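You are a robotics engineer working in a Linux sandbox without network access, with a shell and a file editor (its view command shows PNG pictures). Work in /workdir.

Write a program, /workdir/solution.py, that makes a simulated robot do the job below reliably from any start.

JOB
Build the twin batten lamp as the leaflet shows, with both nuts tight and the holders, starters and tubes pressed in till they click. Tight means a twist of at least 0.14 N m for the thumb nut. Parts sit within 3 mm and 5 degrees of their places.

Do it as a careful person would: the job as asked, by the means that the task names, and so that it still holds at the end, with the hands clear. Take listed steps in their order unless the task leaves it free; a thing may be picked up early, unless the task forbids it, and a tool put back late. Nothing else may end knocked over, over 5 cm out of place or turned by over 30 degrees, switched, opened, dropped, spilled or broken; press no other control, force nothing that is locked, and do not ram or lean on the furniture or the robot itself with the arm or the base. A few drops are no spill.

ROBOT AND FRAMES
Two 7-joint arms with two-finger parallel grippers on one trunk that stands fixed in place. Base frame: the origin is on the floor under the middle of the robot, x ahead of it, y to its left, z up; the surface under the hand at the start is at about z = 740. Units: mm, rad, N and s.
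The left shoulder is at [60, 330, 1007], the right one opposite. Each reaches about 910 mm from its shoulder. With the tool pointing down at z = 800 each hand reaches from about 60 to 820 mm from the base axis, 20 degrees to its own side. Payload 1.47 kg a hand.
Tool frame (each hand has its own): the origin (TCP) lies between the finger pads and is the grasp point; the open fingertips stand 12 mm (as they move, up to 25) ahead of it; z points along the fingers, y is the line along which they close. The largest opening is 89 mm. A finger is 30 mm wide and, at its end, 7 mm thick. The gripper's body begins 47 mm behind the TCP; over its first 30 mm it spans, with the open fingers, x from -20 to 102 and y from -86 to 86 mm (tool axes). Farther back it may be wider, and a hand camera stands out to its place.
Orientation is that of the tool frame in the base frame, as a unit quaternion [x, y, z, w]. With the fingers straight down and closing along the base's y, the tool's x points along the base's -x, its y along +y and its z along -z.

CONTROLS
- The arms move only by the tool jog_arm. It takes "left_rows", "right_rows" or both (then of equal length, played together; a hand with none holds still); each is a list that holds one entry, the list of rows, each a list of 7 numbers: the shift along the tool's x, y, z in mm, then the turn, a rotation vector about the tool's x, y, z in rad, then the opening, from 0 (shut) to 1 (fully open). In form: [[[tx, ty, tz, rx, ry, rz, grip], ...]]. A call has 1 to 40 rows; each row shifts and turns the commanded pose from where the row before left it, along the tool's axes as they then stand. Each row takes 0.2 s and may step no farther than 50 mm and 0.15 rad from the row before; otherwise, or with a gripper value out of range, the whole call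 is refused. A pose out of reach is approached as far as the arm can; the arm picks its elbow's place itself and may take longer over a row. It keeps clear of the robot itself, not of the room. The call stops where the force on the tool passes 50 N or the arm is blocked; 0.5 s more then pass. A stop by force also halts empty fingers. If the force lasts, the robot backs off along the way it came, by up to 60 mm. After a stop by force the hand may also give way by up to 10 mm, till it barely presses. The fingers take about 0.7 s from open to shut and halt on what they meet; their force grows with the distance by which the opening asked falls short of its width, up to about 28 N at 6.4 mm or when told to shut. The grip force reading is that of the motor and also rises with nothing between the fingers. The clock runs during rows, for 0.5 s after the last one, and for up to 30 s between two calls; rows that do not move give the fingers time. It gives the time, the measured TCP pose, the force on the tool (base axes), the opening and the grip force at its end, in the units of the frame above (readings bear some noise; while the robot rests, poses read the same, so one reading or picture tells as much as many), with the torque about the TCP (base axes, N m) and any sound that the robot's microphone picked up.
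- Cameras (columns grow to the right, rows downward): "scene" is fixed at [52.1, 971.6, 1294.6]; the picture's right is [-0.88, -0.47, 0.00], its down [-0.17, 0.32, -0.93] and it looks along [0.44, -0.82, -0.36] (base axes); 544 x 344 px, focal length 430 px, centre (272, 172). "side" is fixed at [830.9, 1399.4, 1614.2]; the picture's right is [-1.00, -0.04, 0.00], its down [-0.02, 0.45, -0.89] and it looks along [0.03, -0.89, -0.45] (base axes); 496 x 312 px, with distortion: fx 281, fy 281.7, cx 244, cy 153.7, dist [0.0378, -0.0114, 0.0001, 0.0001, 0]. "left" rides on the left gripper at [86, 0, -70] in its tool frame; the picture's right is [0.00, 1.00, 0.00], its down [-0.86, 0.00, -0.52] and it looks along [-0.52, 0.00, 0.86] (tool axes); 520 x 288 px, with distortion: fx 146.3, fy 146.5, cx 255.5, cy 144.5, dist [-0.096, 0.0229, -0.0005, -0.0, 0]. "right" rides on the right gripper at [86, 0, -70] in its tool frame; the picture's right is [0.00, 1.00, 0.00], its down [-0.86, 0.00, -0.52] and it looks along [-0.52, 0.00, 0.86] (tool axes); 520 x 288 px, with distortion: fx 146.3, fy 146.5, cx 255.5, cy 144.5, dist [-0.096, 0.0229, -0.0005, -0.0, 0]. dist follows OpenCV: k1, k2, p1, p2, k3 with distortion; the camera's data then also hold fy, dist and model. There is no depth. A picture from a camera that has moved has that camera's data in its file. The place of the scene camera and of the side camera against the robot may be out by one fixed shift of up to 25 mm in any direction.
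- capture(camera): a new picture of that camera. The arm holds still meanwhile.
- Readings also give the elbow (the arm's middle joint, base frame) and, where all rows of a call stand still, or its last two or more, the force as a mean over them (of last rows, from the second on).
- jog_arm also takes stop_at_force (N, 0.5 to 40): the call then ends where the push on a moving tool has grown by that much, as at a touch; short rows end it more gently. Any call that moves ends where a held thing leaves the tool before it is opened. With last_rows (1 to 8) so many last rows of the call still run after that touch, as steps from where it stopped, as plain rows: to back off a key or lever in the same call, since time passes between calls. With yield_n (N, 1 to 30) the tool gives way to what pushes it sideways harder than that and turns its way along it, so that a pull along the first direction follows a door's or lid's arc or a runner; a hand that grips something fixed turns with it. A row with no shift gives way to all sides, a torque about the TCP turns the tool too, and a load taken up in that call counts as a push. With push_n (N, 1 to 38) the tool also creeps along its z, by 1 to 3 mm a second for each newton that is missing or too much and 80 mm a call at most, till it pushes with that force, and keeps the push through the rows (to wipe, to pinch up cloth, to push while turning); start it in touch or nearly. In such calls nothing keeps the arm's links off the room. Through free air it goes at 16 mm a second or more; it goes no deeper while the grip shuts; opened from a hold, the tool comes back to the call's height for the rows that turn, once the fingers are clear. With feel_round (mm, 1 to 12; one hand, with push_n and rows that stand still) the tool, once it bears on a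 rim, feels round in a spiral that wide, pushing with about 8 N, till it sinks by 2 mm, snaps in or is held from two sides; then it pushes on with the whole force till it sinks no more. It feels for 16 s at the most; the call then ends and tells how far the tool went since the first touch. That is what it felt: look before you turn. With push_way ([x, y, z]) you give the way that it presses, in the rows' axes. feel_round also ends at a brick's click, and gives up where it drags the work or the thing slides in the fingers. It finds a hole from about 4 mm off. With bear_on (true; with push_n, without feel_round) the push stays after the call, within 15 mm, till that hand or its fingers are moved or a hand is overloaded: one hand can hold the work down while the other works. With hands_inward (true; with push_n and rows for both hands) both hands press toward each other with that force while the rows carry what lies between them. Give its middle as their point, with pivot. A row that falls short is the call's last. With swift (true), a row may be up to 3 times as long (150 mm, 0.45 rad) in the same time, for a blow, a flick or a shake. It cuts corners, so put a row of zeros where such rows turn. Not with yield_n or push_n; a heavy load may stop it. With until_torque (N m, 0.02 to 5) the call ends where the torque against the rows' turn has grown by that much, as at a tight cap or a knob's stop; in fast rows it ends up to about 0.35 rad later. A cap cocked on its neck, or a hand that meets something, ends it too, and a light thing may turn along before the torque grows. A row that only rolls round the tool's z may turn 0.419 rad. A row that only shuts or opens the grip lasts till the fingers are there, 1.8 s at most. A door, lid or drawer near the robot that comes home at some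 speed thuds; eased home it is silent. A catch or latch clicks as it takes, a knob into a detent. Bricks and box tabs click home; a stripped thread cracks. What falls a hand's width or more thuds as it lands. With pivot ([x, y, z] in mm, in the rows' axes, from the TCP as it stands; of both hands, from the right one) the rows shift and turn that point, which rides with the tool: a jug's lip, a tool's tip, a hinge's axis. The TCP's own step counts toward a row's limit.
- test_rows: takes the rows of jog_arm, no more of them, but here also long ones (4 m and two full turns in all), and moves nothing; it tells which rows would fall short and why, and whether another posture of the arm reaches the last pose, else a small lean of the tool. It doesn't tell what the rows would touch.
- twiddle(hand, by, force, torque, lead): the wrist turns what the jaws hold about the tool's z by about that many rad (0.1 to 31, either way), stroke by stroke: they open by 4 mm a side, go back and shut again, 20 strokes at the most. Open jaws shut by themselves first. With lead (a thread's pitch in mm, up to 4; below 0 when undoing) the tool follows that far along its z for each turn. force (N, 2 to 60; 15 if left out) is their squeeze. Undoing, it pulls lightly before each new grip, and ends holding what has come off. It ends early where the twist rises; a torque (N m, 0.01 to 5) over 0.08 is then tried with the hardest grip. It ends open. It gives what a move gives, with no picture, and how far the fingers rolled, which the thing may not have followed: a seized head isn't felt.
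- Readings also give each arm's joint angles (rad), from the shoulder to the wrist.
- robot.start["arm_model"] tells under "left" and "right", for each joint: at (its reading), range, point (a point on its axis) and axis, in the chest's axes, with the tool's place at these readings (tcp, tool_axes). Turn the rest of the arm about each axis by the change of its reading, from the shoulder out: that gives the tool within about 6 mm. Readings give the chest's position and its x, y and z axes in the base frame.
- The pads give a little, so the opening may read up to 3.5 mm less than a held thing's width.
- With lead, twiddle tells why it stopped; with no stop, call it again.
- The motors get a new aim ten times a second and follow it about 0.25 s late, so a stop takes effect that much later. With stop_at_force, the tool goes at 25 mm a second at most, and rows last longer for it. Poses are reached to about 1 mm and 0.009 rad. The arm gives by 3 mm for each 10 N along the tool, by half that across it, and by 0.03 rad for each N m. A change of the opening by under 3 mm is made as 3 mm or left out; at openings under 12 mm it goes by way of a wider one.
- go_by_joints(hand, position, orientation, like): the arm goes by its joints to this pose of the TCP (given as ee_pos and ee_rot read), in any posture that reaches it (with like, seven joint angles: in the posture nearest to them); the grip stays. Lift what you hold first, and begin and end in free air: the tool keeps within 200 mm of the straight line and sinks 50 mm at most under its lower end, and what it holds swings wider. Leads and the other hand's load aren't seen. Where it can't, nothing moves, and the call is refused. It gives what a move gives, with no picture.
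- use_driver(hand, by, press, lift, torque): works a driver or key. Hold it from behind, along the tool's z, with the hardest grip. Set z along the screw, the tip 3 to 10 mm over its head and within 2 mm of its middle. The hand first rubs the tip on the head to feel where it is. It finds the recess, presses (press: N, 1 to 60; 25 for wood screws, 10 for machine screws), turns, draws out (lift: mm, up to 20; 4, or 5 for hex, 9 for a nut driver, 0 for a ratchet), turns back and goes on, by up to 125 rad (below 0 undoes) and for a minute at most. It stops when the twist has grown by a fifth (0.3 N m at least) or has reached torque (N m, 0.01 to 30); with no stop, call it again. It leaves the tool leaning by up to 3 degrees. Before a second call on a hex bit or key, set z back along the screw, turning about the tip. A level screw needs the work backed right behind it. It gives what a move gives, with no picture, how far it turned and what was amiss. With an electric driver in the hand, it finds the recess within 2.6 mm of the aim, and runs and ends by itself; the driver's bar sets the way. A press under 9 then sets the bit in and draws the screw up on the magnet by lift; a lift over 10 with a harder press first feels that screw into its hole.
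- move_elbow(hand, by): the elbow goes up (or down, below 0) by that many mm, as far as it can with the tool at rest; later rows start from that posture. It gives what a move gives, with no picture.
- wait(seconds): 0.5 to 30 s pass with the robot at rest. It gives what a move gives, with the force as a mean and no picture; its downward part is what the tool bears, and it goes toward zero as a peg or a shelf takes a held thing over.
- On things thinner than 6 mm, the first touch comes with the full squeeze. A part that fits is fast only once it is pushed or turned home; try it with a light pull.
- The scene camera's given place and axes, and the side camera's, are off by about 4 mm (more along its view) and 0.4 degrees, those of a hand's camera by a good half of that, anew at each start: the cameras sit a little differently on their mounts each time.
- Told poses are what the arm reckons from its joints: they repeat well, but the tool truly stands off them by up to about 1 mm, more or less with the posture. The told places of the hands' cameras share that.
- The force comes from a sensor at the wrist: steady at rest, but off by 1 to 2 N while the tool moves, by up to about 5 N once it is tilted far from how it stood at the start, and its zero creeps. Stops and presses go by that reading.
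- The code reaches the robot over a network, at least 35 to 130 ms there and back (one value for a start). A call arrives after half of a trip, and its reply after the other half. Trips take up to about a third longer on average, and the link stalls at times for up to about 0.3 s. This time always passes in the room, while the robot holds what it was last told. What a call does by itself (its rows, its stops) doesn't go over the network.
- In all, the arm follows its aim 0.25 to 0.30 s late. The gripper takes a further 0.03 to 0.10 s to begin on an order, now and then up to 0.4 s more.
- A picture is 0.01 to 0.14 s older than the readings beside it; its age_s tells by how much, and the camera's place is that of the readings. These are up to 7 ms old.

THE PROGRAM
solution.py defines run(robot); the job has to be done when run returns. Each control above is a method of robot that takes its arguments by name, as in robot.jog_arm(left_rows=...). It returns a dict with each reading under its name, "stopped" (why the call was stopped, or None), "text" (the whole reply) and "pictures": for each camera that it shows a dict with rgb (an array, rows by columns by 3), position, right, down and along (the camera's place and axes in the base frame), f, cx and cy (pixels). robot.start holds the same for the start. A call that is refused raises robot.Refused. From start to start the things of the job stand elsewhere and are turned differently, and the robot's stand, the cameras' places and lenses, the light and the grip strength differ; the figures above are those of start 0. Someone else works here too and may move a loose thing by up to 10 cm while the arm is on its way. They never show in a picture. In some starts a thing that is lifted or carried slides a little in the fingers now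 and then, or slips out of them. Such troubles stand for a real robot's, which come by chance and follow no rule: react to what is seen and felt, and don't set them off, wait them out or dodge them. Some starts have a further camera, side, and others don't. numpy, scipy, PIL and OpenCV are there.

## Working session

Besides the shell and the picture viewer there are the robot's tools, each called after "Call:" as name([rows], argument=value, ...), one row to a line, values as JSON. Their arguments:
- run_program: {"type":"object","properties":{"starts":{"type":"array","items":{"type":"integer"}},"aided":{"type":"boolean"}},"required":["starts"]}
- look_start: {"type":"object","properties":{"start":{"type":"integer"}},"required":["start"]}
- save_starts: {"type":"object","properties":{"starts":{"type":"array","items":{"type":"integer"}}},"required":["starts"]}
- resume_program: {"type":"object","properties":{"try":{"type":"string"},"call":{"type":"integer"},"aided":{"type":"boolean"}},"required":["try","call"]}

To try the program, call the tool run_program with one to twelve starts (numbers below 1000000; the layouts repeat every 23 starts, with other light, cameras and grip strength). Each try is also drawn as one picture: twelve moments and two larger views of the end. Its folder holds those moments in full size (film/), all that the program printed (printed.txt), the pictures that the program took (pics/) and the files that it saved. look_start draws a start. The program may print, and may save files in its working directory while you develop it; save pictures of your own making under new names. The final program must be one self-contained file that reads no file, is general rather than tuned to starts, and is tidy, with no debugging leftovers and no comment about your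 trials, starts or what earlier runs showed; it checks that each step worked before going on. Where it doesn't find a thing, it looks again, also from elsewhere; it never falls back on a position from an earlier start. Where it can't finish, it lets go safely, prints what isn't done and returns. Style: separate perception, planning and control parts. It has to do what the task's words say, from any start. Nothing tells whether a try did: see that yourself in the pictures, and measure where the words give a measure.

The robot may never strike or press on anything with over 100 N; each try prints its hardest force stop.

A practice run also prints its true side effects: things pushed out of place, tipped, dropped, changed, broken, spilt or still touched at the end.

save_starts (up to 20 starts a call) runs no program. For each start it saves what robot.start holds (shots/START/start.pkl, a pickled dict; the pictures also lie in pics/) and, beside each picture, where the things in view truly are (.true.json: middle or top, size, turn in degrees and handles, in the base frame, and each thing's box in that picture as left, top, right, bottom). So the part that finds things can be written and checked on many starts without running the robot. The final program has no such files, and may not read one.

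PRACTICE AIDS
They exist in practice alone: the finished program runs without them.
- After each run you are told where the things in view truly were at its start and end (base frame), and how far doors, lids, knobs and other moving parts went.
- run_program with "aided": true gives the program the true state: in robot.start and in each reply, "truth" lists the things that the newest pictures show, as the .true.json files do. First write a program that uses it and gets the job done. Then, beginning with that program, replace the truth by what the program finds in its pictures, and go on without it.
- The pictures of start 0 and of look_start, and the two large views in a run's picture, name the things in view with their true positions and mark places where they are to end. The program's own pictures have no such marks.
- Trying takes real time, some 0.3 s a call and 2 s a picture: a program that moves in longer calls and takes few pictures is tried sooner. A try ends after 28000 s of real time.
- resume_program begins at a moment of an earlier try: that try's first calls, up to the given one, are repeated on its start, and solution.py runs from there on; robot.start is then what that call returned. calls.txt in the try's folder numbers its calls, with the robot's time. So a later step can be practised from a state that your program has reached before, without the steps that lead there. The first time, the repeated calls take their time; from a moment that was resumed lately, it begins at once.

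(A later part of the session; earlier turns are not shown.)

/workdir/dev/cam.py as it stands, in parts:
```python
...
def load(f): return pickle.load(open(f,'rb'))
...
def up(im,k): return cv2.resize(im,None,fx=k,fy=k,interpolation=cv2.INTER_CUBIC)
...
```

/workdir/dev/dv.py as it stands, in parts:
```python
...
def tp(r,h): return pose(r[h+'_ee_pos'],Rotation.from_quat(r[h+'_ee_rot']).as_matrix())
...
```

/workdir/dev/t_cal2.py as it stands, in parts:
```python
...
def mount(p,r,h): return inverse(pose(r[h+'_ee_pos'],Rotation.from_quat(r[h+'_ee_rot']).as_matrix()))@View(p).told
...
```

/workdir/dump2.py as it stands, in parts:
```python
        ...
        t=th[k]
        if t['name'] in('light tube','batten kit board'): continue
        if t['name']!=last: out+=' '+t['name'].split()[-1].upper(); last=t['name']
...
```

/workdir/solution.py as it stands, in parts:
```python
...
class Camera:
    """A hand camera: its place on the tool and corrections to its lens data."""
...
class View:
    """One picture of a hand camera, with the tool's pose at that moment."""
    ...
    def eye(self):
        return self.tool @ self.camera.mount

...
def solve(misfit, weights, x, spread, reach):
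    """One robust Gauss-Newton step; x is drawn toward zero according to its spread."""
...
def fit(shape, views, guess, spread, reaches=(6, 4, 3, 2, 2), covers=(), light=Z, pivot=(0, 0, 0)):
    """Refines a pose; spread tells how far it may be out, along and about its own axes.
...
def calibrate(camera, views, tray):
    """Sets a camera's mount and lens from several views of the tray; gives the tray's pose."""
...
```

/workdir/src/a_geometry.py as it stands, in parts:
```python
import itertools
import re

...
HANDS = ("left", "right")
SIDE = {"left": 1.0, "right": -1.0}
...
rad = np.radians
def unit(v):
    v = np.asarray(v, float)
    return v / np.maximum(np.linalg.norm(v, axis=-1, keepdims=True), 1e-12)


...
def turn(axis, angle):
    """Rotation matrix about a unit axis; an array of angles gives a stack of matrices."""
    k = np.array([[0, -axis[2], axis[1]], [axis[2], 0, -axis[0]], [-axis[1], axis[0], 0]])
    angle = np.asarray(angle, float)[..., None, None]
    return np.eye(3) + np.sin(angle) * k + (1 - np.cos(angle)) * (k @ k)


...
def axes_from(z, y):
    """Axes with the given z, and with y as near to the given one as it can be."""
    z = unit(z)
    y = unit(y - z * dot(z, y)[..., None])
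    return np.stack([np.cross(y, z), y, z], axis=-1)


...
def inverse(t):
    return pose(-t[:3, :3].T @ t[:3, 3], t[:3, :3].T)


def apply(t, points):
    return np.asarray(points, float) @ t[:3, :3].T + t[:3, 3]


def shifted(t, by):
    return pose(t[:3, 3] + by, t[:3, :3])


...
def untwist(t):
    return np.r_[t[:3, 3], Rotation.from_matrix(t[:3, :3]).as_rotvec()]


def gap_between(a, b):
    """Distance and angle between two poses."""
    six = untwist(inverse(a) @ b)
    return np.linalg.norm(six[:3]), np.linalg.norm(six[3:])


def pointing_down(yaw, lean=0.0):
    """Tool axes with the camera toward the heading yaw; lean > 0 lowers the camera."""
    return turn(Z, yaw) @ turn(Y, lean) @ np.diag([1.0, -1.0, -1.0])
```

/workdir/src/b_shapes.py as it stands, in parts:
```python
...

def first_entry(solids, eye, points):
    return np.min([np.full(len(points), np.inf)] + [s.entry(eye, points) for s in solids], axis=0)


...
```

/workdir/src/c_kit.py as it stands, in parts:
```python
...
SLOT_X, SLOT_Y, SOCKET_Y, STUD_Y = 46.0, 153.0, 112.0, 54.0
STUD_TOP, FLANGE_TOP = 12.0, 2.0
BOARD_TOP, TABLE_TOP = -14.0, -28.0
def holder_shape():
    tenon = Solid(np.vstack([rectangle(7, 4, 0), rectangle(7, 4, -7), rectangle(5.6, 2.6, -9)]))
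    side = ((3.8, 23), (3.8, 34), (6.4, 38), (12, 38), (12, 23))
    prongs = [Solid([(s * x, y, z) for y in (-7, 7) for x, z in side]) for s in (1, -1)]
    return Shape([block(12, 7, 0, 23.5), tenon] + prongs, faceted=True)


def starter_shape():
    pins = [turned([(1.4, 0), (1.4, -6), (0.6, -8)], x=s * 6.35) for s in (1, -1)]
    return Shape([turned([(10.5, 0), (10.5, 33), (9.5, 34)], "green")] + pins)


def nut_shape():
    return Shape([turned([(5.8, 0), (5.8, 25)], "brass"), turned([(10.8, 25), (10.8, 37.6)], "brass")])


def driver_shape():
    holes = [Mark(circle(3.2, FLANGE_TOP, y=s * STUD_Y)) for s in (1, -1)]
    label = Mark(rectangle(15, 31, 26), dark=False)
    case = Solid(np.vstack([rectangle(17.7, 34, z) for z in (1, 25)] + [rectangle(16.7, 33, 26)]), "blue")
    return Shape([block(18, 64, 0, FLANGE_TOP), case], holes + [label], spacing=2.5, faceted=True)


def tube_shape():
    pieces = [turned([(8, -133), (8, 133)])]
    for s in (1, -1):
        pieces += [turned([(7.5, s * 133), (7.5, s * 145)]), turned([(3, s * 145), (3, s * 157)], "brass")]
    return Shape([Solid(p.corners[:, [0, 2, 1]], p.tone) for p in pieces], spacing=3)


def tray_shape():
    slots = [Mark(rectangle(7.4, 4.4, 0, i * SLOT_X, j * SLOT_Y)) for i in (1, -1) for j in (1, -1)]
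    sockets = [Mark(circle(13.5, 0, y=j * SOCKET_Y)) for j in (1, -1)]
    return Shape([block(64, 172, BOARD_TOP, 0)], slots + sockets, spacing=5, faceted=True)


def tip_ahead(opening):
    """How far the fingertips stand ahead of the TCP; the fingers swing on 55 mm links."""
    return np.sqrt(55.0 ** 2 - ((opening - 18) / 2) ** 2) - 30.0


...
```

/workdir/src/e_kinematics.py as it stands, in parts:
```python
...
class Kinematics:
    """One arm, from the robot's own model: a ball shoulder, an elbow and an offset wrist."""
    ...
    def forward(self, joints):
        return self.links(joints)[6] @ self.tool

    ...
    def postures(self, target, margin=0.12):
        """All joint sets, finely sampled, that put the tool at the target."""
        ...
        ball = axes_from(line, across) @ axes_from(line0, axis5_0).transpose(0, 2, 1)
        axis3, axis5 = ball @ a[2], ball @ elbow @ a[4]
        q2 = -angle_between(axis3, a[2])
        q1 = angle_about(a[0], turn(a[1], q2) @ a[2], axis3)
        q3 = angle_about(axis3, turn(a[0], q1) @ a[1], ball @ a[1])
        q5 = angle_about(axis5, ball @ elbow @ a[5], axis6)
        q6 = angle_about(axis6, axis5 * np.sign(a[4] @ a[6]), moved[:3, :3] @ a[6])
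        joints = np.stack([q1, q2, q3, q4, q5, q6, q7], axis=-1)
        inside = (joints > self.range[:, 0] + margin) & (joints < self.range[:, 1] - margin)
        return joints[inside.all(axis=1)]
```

View /tmp/a.png

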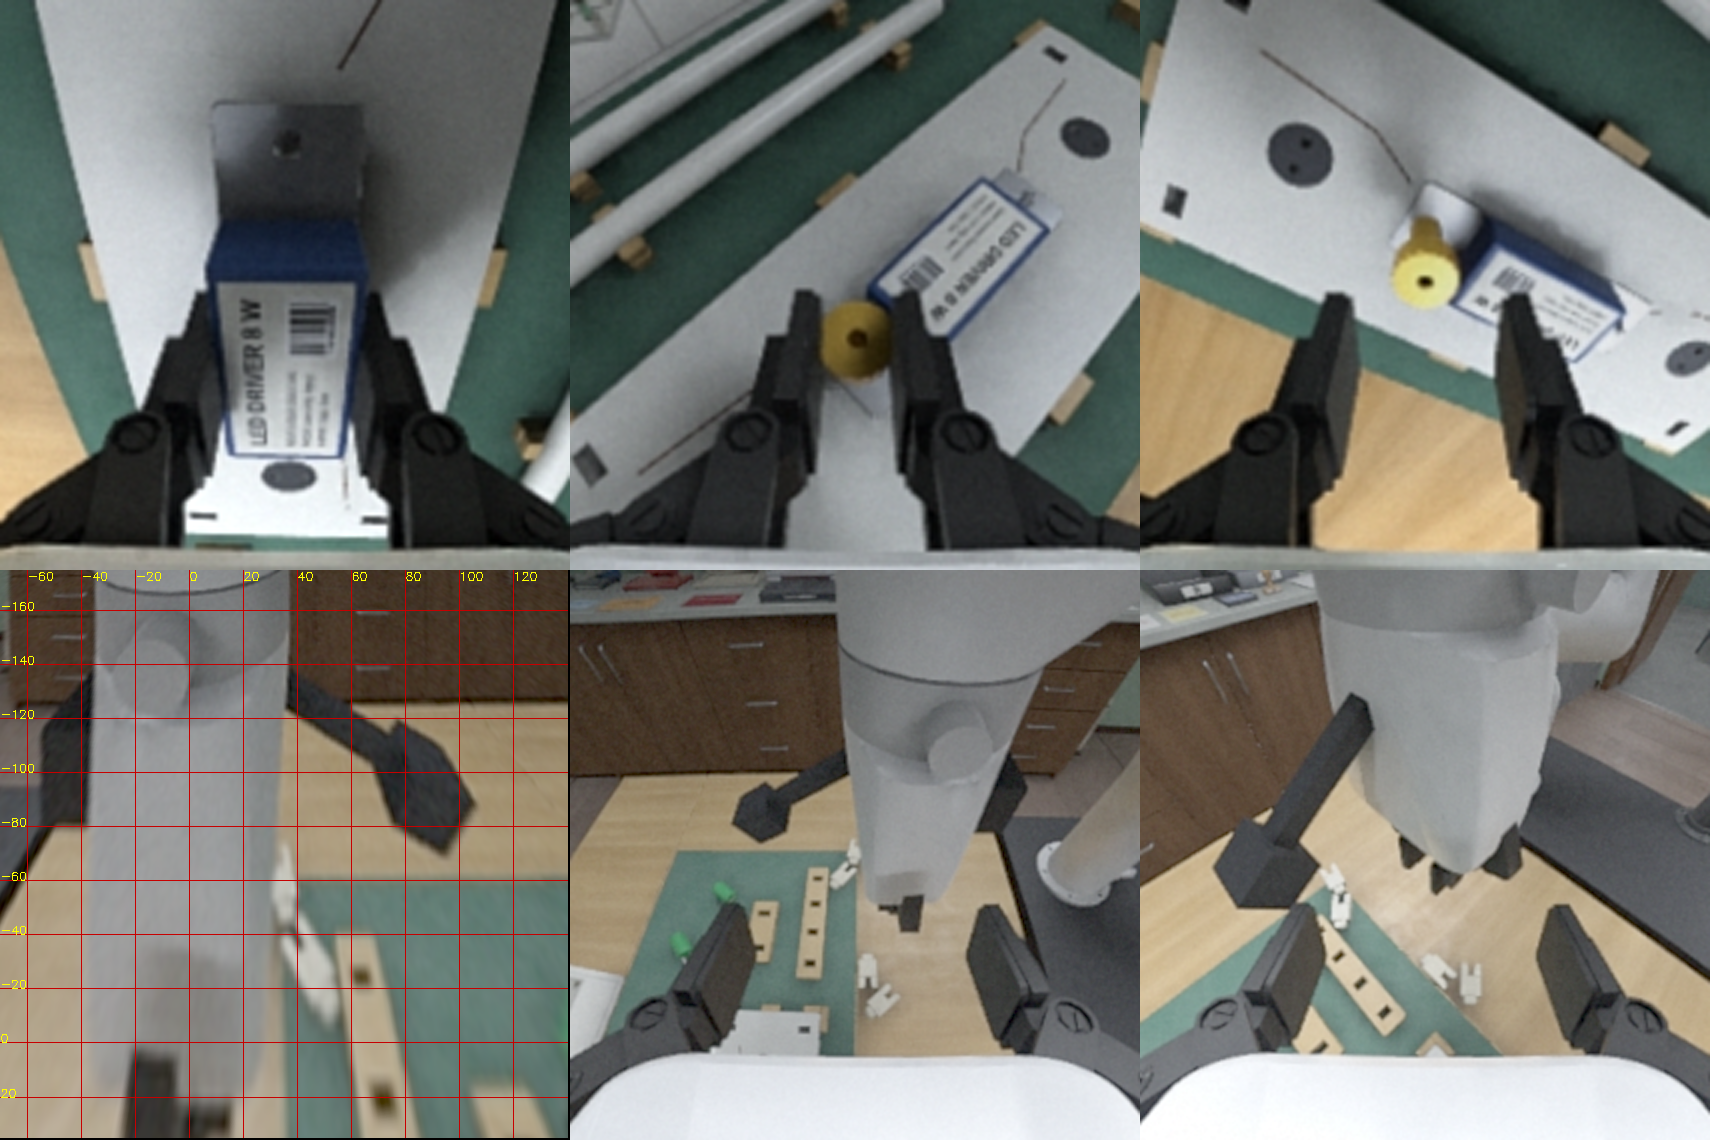

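```bash
cd /workdir; sed -i 's/12.0, 2.0$/12.0, 3.0/' src/c_kit.py
python3 - <<'E'
s=open('/workdir/src/e_kinematics.py').read()
s=s.replace('''        inside = (joints''','''        flipped = joints * [1, -1, 1, 1, 1, 1, 1] - np.sign(joints) * [np.pi, 0, np.pi, 0, 0, 0, 0]
        joints = np.vstack([joints, flipped])
        inside = (joints''')
s=s.rstrip('\n')+'''

    def nudged(self, joints, by):
        """Joint angles nearby that shift the tool by about that much."""
        here = inverse(self.forward(joints))
        scale = np.array([1, 1, 1, 200, 200, 200])
        slopes = np.array([untwist(here @ t) * scale for t in self.forward(joints + 1e-3 * np.eye(7))]).T / 1e-3
        wish = np.r_[here[:3, :3] @ by, 0, 0, 0]
        step = slopes.T @ np.linalg.solve(slopes @ slopes.T + 900 * np.eye(6), wish)
        return np.clip(joints + step, self.range[:, 0] + 0.1, self.range[:, 1] - 0.1)

'''
open('/workdir/src/e_kinematics.py','w').write(s)
s=open('/workdir/src/b_shapes.py').read()
s=s.replace('''def first_entry''','''class Box:
    """An obstacle: the box between two corners that are given in the frame of a pose."""

    def __init__(self, place, low, high):
        self.half = np.subtract(high, low) / 2
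        self.back = inverse(place @ pose(np.add(low, high) / 2))

    def distance(self, points):
        """Signed distance of each point from the box."""
        excess = np.abs(apply(self.back, points)) - self.half
        return np.linalg.norm(np.maximum(excess, 0), axis=-1) + np.minimum(excess.max(axis=-1), 0)


def first_entry''')
open('/workdir/src/b_shapes.py','w').write(s)
E
cat >> src/c_kit.py <<'E'

def hand_balls(opening):
    """Centres and radii of balls that cover the hand behind its fingers, with a margin."""
    half, tip = opening / 2, tip_ahead(opening)
    balls = [(0, 0, -140, 50), (90, 0, -86, 30), (58, 0, -113, 20)]
    for s in (1, -1):
        balls += [(0, s * (half + 19), tip - 55, 18), (0, s * (half / 2 + 28), -62, 22),
                  (0, s * 22, -74, 34), (0, s * 18, -108, 45), (-38, s * 8, -104, 30)]
    balls = np.array(balls)
    return balls[:, :3], balls[:, 3]


def finger_points(opening):
    """Points on the surface of both fingers, which thicken from the tip backward."""
    half, tip, points = opening / 2, tip_ahead(opening), []
    for back in (0, 4, 8, 12, 17, 23, 30, 38):
        thick = np.interp(back, (0, 11, 58), (7, 14, 32))
        ring = [(x, thick) for x in np.linspace(-9, 9, 5)] + [(x, y) for x in (-15, 15) for y in (0, 7)]
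        ring += [(x, y) for x in np.linspace(-12, 12, 7) for y in (0, 3.5) if back == 0]
        points += [(x, s * (half + y), tip - back) for x, y in ring for s in (1, -1)]
    return np.array(points)


def patch(xs, ys, zs):
    """A grid of points that fills the given ranges."""
    lines = [np.linspace(a, b, int((b - a) / 2.5) + 1) for a, b in (xs, ys, zs)]
    return np.array(list(itertools.product(*lines)))


@dataclass(eq=False)
class Pinch:
    """A way to hold a part: the closing line, the width and the spots that the pads can meet."""
    axis: np.ndarray
    width: float
    spots: np.ndarray
    share: float    # of the spots that have to lie between the pads


@dataclass(eq=False)
class Kind:
    """A kind of part. It can rest with any of ups upward; the first is best for fitting it."""
    name: str
    shape: Shape
    colour: str
    seats: list
    ups: list
    pinches: list
    spin: np.ndarray = None    # the axis of a round part

    @property
    def middle(self):
        return (self.shape.corners.min(axis=0) + self.shape.corners.max(axis=0)) / 2

    def resting(self, up, yaw, spot):
        """Its pose on a level surface, with its middle over the spot."""
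        axes = turn(Z, yaw) @ axes_from(up, Z if abs(up[2]) < 0.9 else Y).T
        lowest = ((self.shape.corners - self.middle) @ axes[2]).min()
        return pose(spot - lowest * Z - axes @ self.middle, axes)


@dataclass(eq=False)
class Part:
    kind: Kind
    pose: np.ndarray

    @property
    def middle(self):
        return apply(self.pose, self.kind.middle)

    @property
    def cover(self):
        return self.kind.shape.solids, self.pose

    def boxes(self):
        return [Box(self.pose, s.corners.min(axis=0), s.corners.max(axis=0)) for s in self.kind.shape.solids]


TRAY = tray_shape()
DRIVER = Kind("lamp driver", driver_shape(), "blue", [(0, 0, 0)], [Z],
              [Pinch(X, 36, patch((0, 0), (-14, 14), (8, 24)), 0.45)])
NUT = Kind("thumb nut", nut_shape(), "brass", [(0, s * STUD_Y, FLANGE_TOP) for s in (-1, 1)],
           [unit((0, 1, 0.18)), -Z, Z], [Pinch(X, 22, patch((0, 0), (-2.5, 2.5), (26, 37)), 0.8)], Z)
HOLDER = Kind("tube holder", holder_shape(), "cream",
              [(i * SLOT_X, j * SLOT_Y, 0) for j in (1, -1) for i in (1, -1)], [Y, X, -Z],
              [Pinch(X, 24, patch((0, 0), (-6, 6), (8, 36)), 0.4),
               Pinch(Y, 14, patch((-10, 10), (0, 0), (8, 36)), 0.4),
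               Pinch(Z, 47, patch((-9, 9), (-2, 2), (14.5, 14.5)), 0.95)])
STARTER = Kind("starter", starter_shape(), "green", [(0, s * SOCKET_Y, 0) for s in (1, -1)],
               [Y, -Z], [Pinch(X, 21, patch((0, 0), (-2.5, 2.5), (10, 32)), 0.6)], Z)
TUBE = Kind("light tube", tube_shape(), "white", [(s * SLOT_X, 0, 30) for s in (1, -1)],
            [Z], [Pinch(X, 16, patch((0, 0), (y - 12, y + 12), (-2.5, 2.5)), 0.7) for y in (-50, 50)], Y)


class Scene:
    """What is known of the bench: the tray, the kit board round it, and the parts."""

    def __init__(self, tray):
        self.tray, self.board = tray, tray
        self.leaflet = Box(tray @ pose((225, 0, TABLE_TOP), turn(Y, rad(33))), (0, -215, 0), (150, 215, 325))
        self.loose, self.fitted = [], []

    def fixtures(self):
        """Table, board, racks, tube stands, the tray's cradle, the tray and its studs."""
        on_board = [((-2000, -2000, -500), (2000, 2000, TABLE_TOP)), ((-110, -430, -60), (220, 430, BOARD_TOP)),
                    ((-62, -386, -60), (-30, -214, -2)), ((10, -325, -60), (46, -235, -2)),
                    ((-72, -12, -60), (72, 12, -4)), ((-12, -180, -60), (12, 180, -4))]
        on_board += [((107, y - 6, -60), (191, y + 6, 2)) for y in (-90, 90)]
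        on_board += [((x - 15, y - 15, -60), (x + 15, y + 15, -4)) for x in (-57, 57) for y in (-165, 165)]
        on_tray = [((-64, -172, -60), (64, 172, 0))]
        on_tray += [((-3, y - 3, 0), (3, y + 3, STUD_TOP)) for y in (-STUD_Y, STUD_Y)]
        return [Box(self.board, *b) for b in on_board] + [Box(self.tray, *b) for b in on_tray]

    def boxes(self, without=None):
        parts = [part for part in self.loose + self.fitted if part is not without]
        return self.fixtures() + [self.leaflet] + [box for part in parts for box in part.boxes()]

    def ground(self, point):
        """The height of the table, board or tray under a point."""
        x, y, _ = apply(inverse(self.board), point)
        if abs(x) < 64 and abs(y) < 172:
            return self.board[2, 3]
        return self.board[2, 3] + (BOARD_TOP if -110 < x < 220 and abs(y) < 430 else TABLE_TOP)

E
sed -i 's/^import re$/from dataclasses import dataclass/' src/a_geometry.py
cat > src/f_paths.py <<'E'

# ======================================================================================
# Planning: clearance, postures and paths
# ======================================================================================


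def clearance(poses, points, radii, boxes, enough=30.0):
    """For each pose, the least gap between balls that ride on it and the boxes."""
    centre = (points.min(axis=0) + points.max(axis=0)) / 2
    bound = np.max(np.linalg.norm(points - centre, axis=1) + radii)
    centres = poses[:, :3, :3] @ centre + poses[:, :3, 3]
    gaps = np.full(len(poses), enough)
    for box in boxes:
        near = box.distance(centres) - bound < gaps
        if near.any():
            placed = points @ poses[near, :3, :3].transpose(0, 2, 1) + poses[near, None, :3, 3]
            gaps[near] = np.minimum(gaps[near], (box.distance(placed) - radii).min(axis=1))
    return gaps


def arm_clearance(model, joints, boxes):
    centres, radii = model.balls(joints)
    return np.min([(box.distance(centres) - radii).min(axis=-1) for box in boxes], axis=0)


def best_posture(model, target, boxes, near, pull=0.3):
    """The most comfortable clear posture for a tool pose, and its cost; None, inf if none."""
    joints = model.postures(target, 0.2)
    joints = joints[(np.abs(joints[:, 0]) < 2.2) & (np.abs(joints[:, 2]) < 2.4)]
    if not len(joints):
        return None, np.inf
    centres, radii = model.balls(joints)
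    hand, hand_radii = hand_balls(60.0)
    own = np.linalg.norm(centres[:, :4, None] - apply(target, hand), axis=-1) - radii[:4, None] - hand_radii
    room = arm_clearance(model, joints, boxes)
    slack = np.minimum(joints - model.range[:, 0], model.range[:, 1] - joints)
    cost = (8 * np.sum(np.maximum(0.6 - slack, 0) ** 2, axis=1) + 6 * np.maximum(1.3 - joints[:, 3], 0) ** 2
            + np.maximum(model.shoulder[2] + 170 - centres[:, 0, 2], 0) / 150
            + np.maximum(80 - room, 0) / 40 + 0.08 * joints[:, 4] ** 2
            + pull * np.linalg.norm((joints - near) * [1, 1, 1, 1, 0.7, 0.7, 0.5], axis=1))
    cost[(room < 25) | (own.min(axis=(1, 2)) < 0)] = np.inf
    best = np.argmin(cost)
    return (joints[best] if np.isfinite(cost[best]) else None), cost[best]


def plan_path(model, start, end, boxes, load, depth=5):
    """Joint way points after start up to end, or None. load: balls that ride on the tool."""
    joints = np.linspace(start, end, int(np.abs(end - start).max() / 0.03) + 3)
    tools = model.forward(joints)
    gaps = np.minimum(clearance(tools, *load, boxes), arm_clearance(model, joints, boxes))
    from_ends = np.abs(joints[:, None] - joints[[0, -1]]).max(axis=2)
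    lack = np.minimum(16, (gaps[[0, -1]] - 2 + 30 * from_ends).min(axis=1)) - gaps
    tips = tools[:, :3, 3]
    swing = np.linalg.norm(tips - np.linspace(tips[0], tips[-1], len(tips)), axis=1)
    if lack.max() > 0:
        via = model.nudged(joints[np.argmax(lack)], (Z - 0.4 * X) * min(lack.max() + 25, 120))
    elif swing.max() > 130 or tips[:, 2].min() < tips[[0, -1], 2].min() - 35:
        via = joints[len(joints) // 2]
    else:
        return [end]
    first = depth and plan_path(model, start, via, boxes, load, depth - 1)
    second = first and plan_path(model, via, end, boxes, load, depth - 1)
    return first + second if second else None


def plan_look(arm, point, height, boxes, yaws, lean=-0.2):
    """A tool pose with the camera that high over the point, and its cost."""
    options = [(np.inf, None)]
    for yaw in yaws:
        axes = pointing_down(yaw, lean)
        target = pose(point + height * Z - axes @ arm.camera.mount[:3, 3], axes)
        if clearance(target[None], *hand_balls(OPEN), boxes)[0] > 25:
            options.append((best_posture(arm.model, target, boxes, arm.joints)[1], target))
    return min(options, key=lambda option: option[0])

E
sed -i 's/^BOARD_TOP, TABLE_TOP = .*/&\nOPEN = 88.7/' src/c_kit.py
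cat > src/h_arm.py <<'E'

# ======================================================================================
# Control: one arm
# ======================================================================================


class Setback(Exception):
    """A step did not work out; it may be tried again."""


class Link:
    """The robot, with its latest readings and what it has heard."""

    def __init__(self, robot):
        self.robot, self.reading, self.clicks = robot, robot.start, 0

    def call(self, name, **arguments):
        try:
            self.reading = getattr(self.robot, name)(**arguments)
        except self.robot.Refused as refusal:
            raise Setback(f"{name} was refused: {refusal}") from refusal
        self.clicks += self.reading["text"].count("click")
        return self.reading


class Arm:
    """Moves one arm and keeps track of the pose that it is aiming for."""

    def __init__(self, link, name):
        start = link.reading
        self.link, self.name, self.offset = link, name, np.zeros(3)
        self.model = Kinematics(start["arm_model"][name],
                                pose(start["chest position"], np.transpose(start["chest axes"])))
        self.aim, self.grip = self.pose, self.opening
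        self.camera = Camera(start["pictures"][name], self.pose)

    def read(self, key):
        return np.array(self.link.reading[f"{self.name}_{key}"], float)

    @property
    def pose(self):
        return pose(self.read("ee_pos") + self.offset, Rotation.from_quat(self.read("ee_rot")).as_matrix())

    @property
    def joints(self):
        return self.read("joint angles")

    @property
    def opening(self):
        return float(np.clip(self.read("opening"), 0, OPEN))

    def look(self):
        picture = self.link.robot.capture(camera=self.name)["pictures"][self.name]
        return View(picture["rgb"], self.camera, self.pose, self.opening)

    def jog(self, steps, **options):
        rows = [[*map(float, step), self.grip / OPEN] for step in steps]
        return self.link.call("jog_arm", **{f"{self.name}_rows": [rows]}, **options)["stopped"]

    def set_opening(self, width):
        self.grip = float(np.clip(width, 0, OPEN))
        self.jog([np.zeros(6)])

    def move(self, target, step=25.0, force=None):
        """Goes straight to a pose by that many mm a row; tells whether it got there unstopped."""
        start, six = self.aim, untwist(inverse(self.aim) @ target)
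        count = int(np.clip(np.ceil(max(np.linalg.norm(six[:3]) / step, np.linalg.norm(six[3:]) / 0.1)), 1, 40))
        steps = [np.r_[Rotation.from_rotvec(-six[3:] * i / count).apply(six[:3]), six[3:]] / count
                 for i in range(count)]
        stopped = self.jog(steps, **({"stop_at_force": force} if force else {}))
        self.aim = target
        if stopped:
            way = unit(target[:3, 3] - start[:3, 3])
            self.aim = shifted(target, way * (way @ (self.pose[:3, 3] - target[:3, 3])))
        distance, angle = gap_between(self.aim, self.pose)
        if (stopped or not force) and (distance > 2 or angle > 0.02):
            self.aim = self.pose
        return not stopped

    def shift(self, by, step=25.0, force=None):
        return self.move(shifted(self.aim, by), step, force)

    def settle(self, target, within=0.45):
        """Goes to a pose in free air, and takes out what the joints' friction leaves over."""
        self.move(target, step=8)
        for _ in range(3):
            error = target[:3, 3] - self.pose[:3, 3]
            if np.linalg.norm(error[:2]) < within:
                break
            self.shift(error * (0.7 if np.linalg.norm(error) < 1 else 1))

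    def swing(self, target, joints):
        """Goes to a pose by the joints, ending in the given posture."""
        reading = self.link.call("go_by_joints", hand=self.name, position=(target[:3, 3] - self.offset).tolist(),
                                 orientation=Rotation.from_matrix(target[:3, :3]).as_quat().tolist(),
                                 like=joints.tolist())
        self.aim = self.pose if reading["stopped"] else target
        if reading["stopped"]:
            raise Setback(f"the {self.name} arm was stopped: {reading['stopped']}")

    def travel(self, target, boxes, near=None, carried=()):
        """Goes to a pose on a path that keeps hand, arm and carried points off the boxes."""
        joints, _ = (best_posture(self.model, target, boxes, self.joints) if near is None
                     else best_posture(self.model, target, boxes, near, pull=5))
        if joints is None:
            raise Setback(f"a pose is out of the {self.name} arm's reach")
        centres, radii = hand_balls(self.opening)
        points = np.vstack([centres, finger_points(self.opening)[::3], np.reshape(carried, (-1, 3))])
        path = plan_path(self.model, self.joints, joints, boxes, (points, np.pad(radii, (0, len(points) - len(radii)))))
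        if not path:
            raise Setback(f"the {self.name} arm has no clear path")
        for via in path[:-1]:
            self.swing(self.model.forward(via), via)
        self.swing(target, joints)

E
cat > src/d2_find.py <<'E'

# ======================================================================================
# Perception: finding the tray and the parts
# ======================================================================================


def level_grid(centre, half, cell):
    """A square grid of points at the centre's height; rows go along x, columns along y."""
    line = np.arange(-half, half + 1, cell)
    return centre + line[:, None, None] * X + line[None, :, None] * Y


def laid_flat(view, image, grid):
    """The image as it falls on a grid of points; zero where the camera does not see them."""
    pixels = np.float32(view.pixels(grid.reshape(-1, 3)).reshape(*grid.shape[:2], 2))
    return cv2.remap(np.float32(image), pixels[..., 0], pixels[..., 1], cv2.INTER_LINEAR)


def find_tray(view, height):
    """The tray's pose and the share of its outline that is borne out: white, edged by the mat."""
    cell, grid = 4, level_grid(np.r_[view.eye[:2, 3], height], 560, 4)
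    r, g, b = view.rgb.transpose(2, 0, 1) + 8
    white = (b > 0.8 * r) & (r > 0.82 * g) & (g > 0.55 * np.percentile(g, 95))
    white, mat = laid_flat(view, white, grid), laid_flat(view, (r < 0.85 * g) & ~white, grid)
    guesses = []
    for yaw in rad(np.arange(-88, 92, 4)):
        x, y, _ = np.abs(level_grid(np.zeros(3), 220, cell) @ turn(Z, yaw)).transpose(2, 0, 1)
        inside, ring = (x < 64) & (y < 172), (x < 100) & (y < 208) & ((x > 72) | (y > 180))
        score = sum(cv2.filter2D(image, -1, np.float32(mask / mask.sum()), borderType=cv2.BORDER_CONSTANT)
                    for image, mask in ((white, inside), (mat, ring)))
        guesses.append((score.max(), pose(grid[np.unravel_index(score.argmax(), score.shape)], turn(Z, yaw))))
    guesses.sort(key=lambda guess: -guess[0])
    fits = [fit(TRAY, [view], guess, (30, 30, 20, 1e-5, 1e-5, 0.2), (8, 6, 4, 3, 2)) for _, guess in guesses[:3]]
    return max(fits, key=lambda result: result[1])

E
sed -i '/^TRAY=tray_shape/d' dev/dv.py
cat > dev/pre.py <<'E'
import sys,glob,time; sys.path.insert(0,'/workdir/dev')
from cam import load,save,grid,up
exec(compile(''.join(open(f).read() for f in sorted(glob.glob('/workdir/src/*.py'))+['/workdir/dev/dv.py']),'/workdir/solution.py','exec'))
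np.set_printoptions(precision=3,suppress=True,linewidth=160)
E
cat > dev/hook.py <<'E'


# ---- development hook ----
import pickle, time
np.set_printoptions(precision=2, suppress=True, linewidth=200)
class Spy:
    def __init__(s, r):
        s.r=r; s.Refused=r.Refused; s.start=r.start; s.last=r.start; s.n=0; s.truth=r.start.get('truth'); s.tag=''; s.log=open('spy.txt','w'); s.t0=time.time()
    def __getattr__(s, name):
        def f(**k):
            s.n+=1
            try: r=getattr(s.r,name)(**k)
            except s.Refused as e: print(s.n,name,'REFUSED',e,file=s.log,flush=True); raise
            if name=='capture':
                h=k['camera']; d=dict(r['pictures'][h]); d['read']={a:v for a,v in s.last.items() if a not in('pictures','arm_model')}; d['truth']=s.truth=r.get('truth'); d['hand']=h; d['tag']=s.tag
                pickle.dump(d,open(f'cap_{s.n:03d}.pkl','wb')); print(s.n,'capture',h,file=s.log,flush=True)
            else:
                s.last=r; h=k.get('hand') or ('left' if 'left_rows' in k else 'right')
                o={a:v for a,v in k.items() if a not in('hand','position','orientation','like') and 'rows' not in a}
                if 'like' in k: o['dq']=round(float(np.abs(np.array(k['like'])-r[h+'_joint angles']).max()),2); o['q']=r[h+'_joint angles']
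                print(s.n,name[:4],h[0],r['time'],'rt%d'%(time.time()-s.t0),r[h+'_ee_pos'],'F',r[h+'_wrist_force'],'w',r[h+'_opening'],o or '',[x[:110] for x in r['text'].split('chest axes')[1].split('\n')[1:]] or '',file=s.log,flush=True)
            return r
        return f
E
cat > dev/e5.py <<'E'
def run(robot):
    robot=Spy(robot); link=Link(robot); arms={h:Arm(link,h) for h in HANDS}
    boxes=[Box(np.eye(4),(-2000,-2000,0),(2000,2000,830)),Box(np.eye(4),(760,-2000,0),(2000,2000,1020))]
    park={h:pose([300,SIDE[h]*500,980],pointing_down(0,-.2)) for h in HANDS}
    arms['right'].travel(park['right'],boxes)
    a=arms['left']; a.travel(plan_look(a,np.array([600,50,768.]),400,boxes,[0])[1],boxes); robot.tag='over'
    tray,s=find_tray(a.look(),768); print(untwist(tray),s); scene=Scene(tray); boxes=scene.boxes()
    for h in HANDS:
        a=arms[h]; V=[]; robot.tag='cal'
        for yaw,lean,y,ht in ((-1.6,-.2,0,200),(1.6,-.2,110,200),(0,-.3,80,140)):
            a.travel(plan_look(a,apply(tray,(-15,SIDE[h]*y,0)),ht,boxes,[SIDE[h]*yaw],lean)[1],boxes); V.append(a.look())
        T=calibrate(a.camera,V,tray); print(h,untwist(T),a.camera.mount[:3,3],a.camera.focal,a.camera.centre,[round(fit(TRAY,[v],T,[1,1,1,1e-5,1e-5,.01])[1],2) for v in V])
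        pickle.dump((a.camera.__dict__,T),open(f'cal_{h}.pkl','wb'))
        robot.tag='survey'; things={}
        for x,y in ((-110,0),(110,0),(110,300),(-110,300)) if h=='left' else ((110,-300),(-110,-300)):
            a.travel(plan_look(a,apply(tray,(x,y,0)),260,boxes,[0])[1],boxes); a.look()
            for t in robot.truth:
                if not any(np.linalg.norm(np.array(t['centre'])-k)<15 for k in things): things[tuple(t['centre'])]=t['name']
        for c,n in sorted(things.items(),key=lambda k:k[0][1]):
            if 'batten' in n or n=='light tube' or (c[1]>0)!=(h=='left'): continue
            robot.tag=('close',n,c)
            T=plan_look(a,np.array(c),140,boxes,np.arange(-3,3)*np.pi/3)[1]
            a.travel(T@pose((0,-25,0)),boxes); a.look(); a.move(T@pose((0,25,0))); a.look()
        if h=='left': a.travel(park[h],boxes)
    print('real',time.time()-robot.t0)
E
cat > dev/x.sh <<'E'
cd /workdir; cat src/*.py dev/hook.py "$@" > solution.py
E
sh dev/x.sh dev/e5.py; python3 - <<'E'
exec(open('/workdir/dev/pre.py').read())
for n in range(0,23,2):
    s=load(f'shots/{n}/start.pkl'); o=[];t=time.time()
    for h in HANDS:
        v=View(s['pictures'][h]['rgb'],Camera(s['pictures'][h],tp(s,h)),tp(s,h),88.7); T,sc=find_tray(v,768); o+=[T[:3,3].round(),round(sc,2)]
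    print(n,*o,round(time.time()-t,2))
E
cat > dev/fake.py <<'E'
class Fake:
    class Refused(Exception): pass
    def __init__(s,n=0):
        s.start=load(f'/workdir/shots/{n}/start.pkl'); s.r=dict(s.start); s.k={h:Kinematics(s.start['arm_model'][h],pose([0,0,1007])) for h in HANDS}; s.n=0
    def go_by_joints(s,hand,position,orientation,like):
        s.n+=1; s.r['time']+=.7+np.abs(np.array(like)-s.r[hand+'_joint angles']).max()/.8
        s.r.update({hand+'_ee_pos':position,hand+'_ee_rot':orientation,hand+'_joint angles':like}); return s.r
E
python3 - <<'E'
exec(open('/workdir/dev/pre.py').read()+open('dev/fake.py').read())
for n,c in ((0,(545,60)),(2,(645,10)),(5,(645,110)),(7,(545,-40))):
    f=Fake(n); link=Link(f); arms={h:Arm(link,h) for h in HANDS};t=time.time()
    boxes=[Box(np.eye(4),(-2000,-2000,0),(2000,2000,830)),Box(np.eye(4),(760,-2000,0),(2000,2000,1020))]
    park={h:pose([300,SIDE[h]*500,980],pointing_down(0,-.2)) for h in HANDS}
    arms['right'].travel(park['right'],boxes); print(arms['right'].joints)
    a=arms['left']; a.travel(plan_look(a,np.array([600,50,768.]),400,boxes,[0])[1],boxes)
    tray=pose([*c,768]); boxes=Scene(tray).boxes()
    for h in HANDS:
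        a=arms[h]
        for yaw,lean,y,ht in ((-1.6,-.2,0,200),(1.6,-.2,110,200),(0,-.3,80,140)):
            co,T=plan_look(a,apply(tray,(-15,SIDE[h]*y,0)),ht,boxes,[SIDE[h]*yaw],lean)
            if T is None: print('none',h,yaw); continue
            a.travel(T,boxes)
            if n==5: print(a.joints,co)
        for x,y in ((-110,0),(110,0),(110,300),(-110,300)) if h=='left' else ((110,-300),(-110,-300)):
            co,T=plan_look(a,apply(tray,(x,y,0)),260,boxes,[0])
            if T is None: print('none',h,x,y); continue
            a.travel(T,boxes)
    print(n,f.n,f.r['time'],time.time()-t)
E
```

```text
0 [545.  61. 762.] 0.94 [547.  61. 768.] 0.95 0.74
2 [649.  10. 764.] 0.96 [642.  10. 770.] 0.91 0.73
4 [595. -38. 766.] 0.96 [592. -42. 771.] 0.93 0.74
6 [597. 110. 771.] 0.92 [595. 110. 770.] 0.96 0.74
8 [547. 110. 770.] 0.92 [543. 109. 765.] 0.94 0.75
10 [598. -39. 768.] 0.97 [597. -41. 768.] 0.94 0.77
12 [551. -40. 765.] 0.93 [541. -41. 771.] 0.95 0.77
14 [595.  10. 771.] 0.93 [592.   7. 768.] 0.95 0.75
16 [646. 109. 769.] 0.92 [646. 109. 769.] 0.86 0.74
18 [595.   7. 769.] 0.95 [592.  10. 769.] 0.96 0.75
20 [591.  11. 769.] 0.95 [596.   8. 770.] 0.96 0.76
22 [596.   5. 770.] 0.95 [591.  11. 772.] 0.92 0.76
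[ 0.243 -1.087 -0.724  2.651 -0.614  1.273 -0.079]
0 15 39.584563623087575 0.13661909103393555
[-1.409 -0.921  0.543  2.65   0.625  1.281 -1.204]
2 15 39.330154646637844 0.12006998062133789
[ 0.149 -1.021 -0.671  2.661 -0.536  1.218 -0.154]
[ 0.354  0.469 -0.193  1.685  0.342  0.991 -1.604] 0.39351211604554487
[ 0.65   0.607 -0.374  1.488  0.025  1.151  1.921] 0.5488613440933965
[ 0.558  0.297 -0.271  2.273 -0.04   0.296  0.346] 0.3927800888919591
[ 0.454  0.746  0.103  1.249  0.122  1.056 -1.129] 0.7677909270891213
none right 1.6
[ 0.811  0.56  -0.174  1.822 -0.183  0.538  0.821] 0.39317297581554184
5 14 36.15438499662049 0.11471033096313477
[ 0.244 -1.087 -0.727  2.65  -0.616  1.273 -0.079]
7 14 36.559884090419686 0.1333911418914795
```

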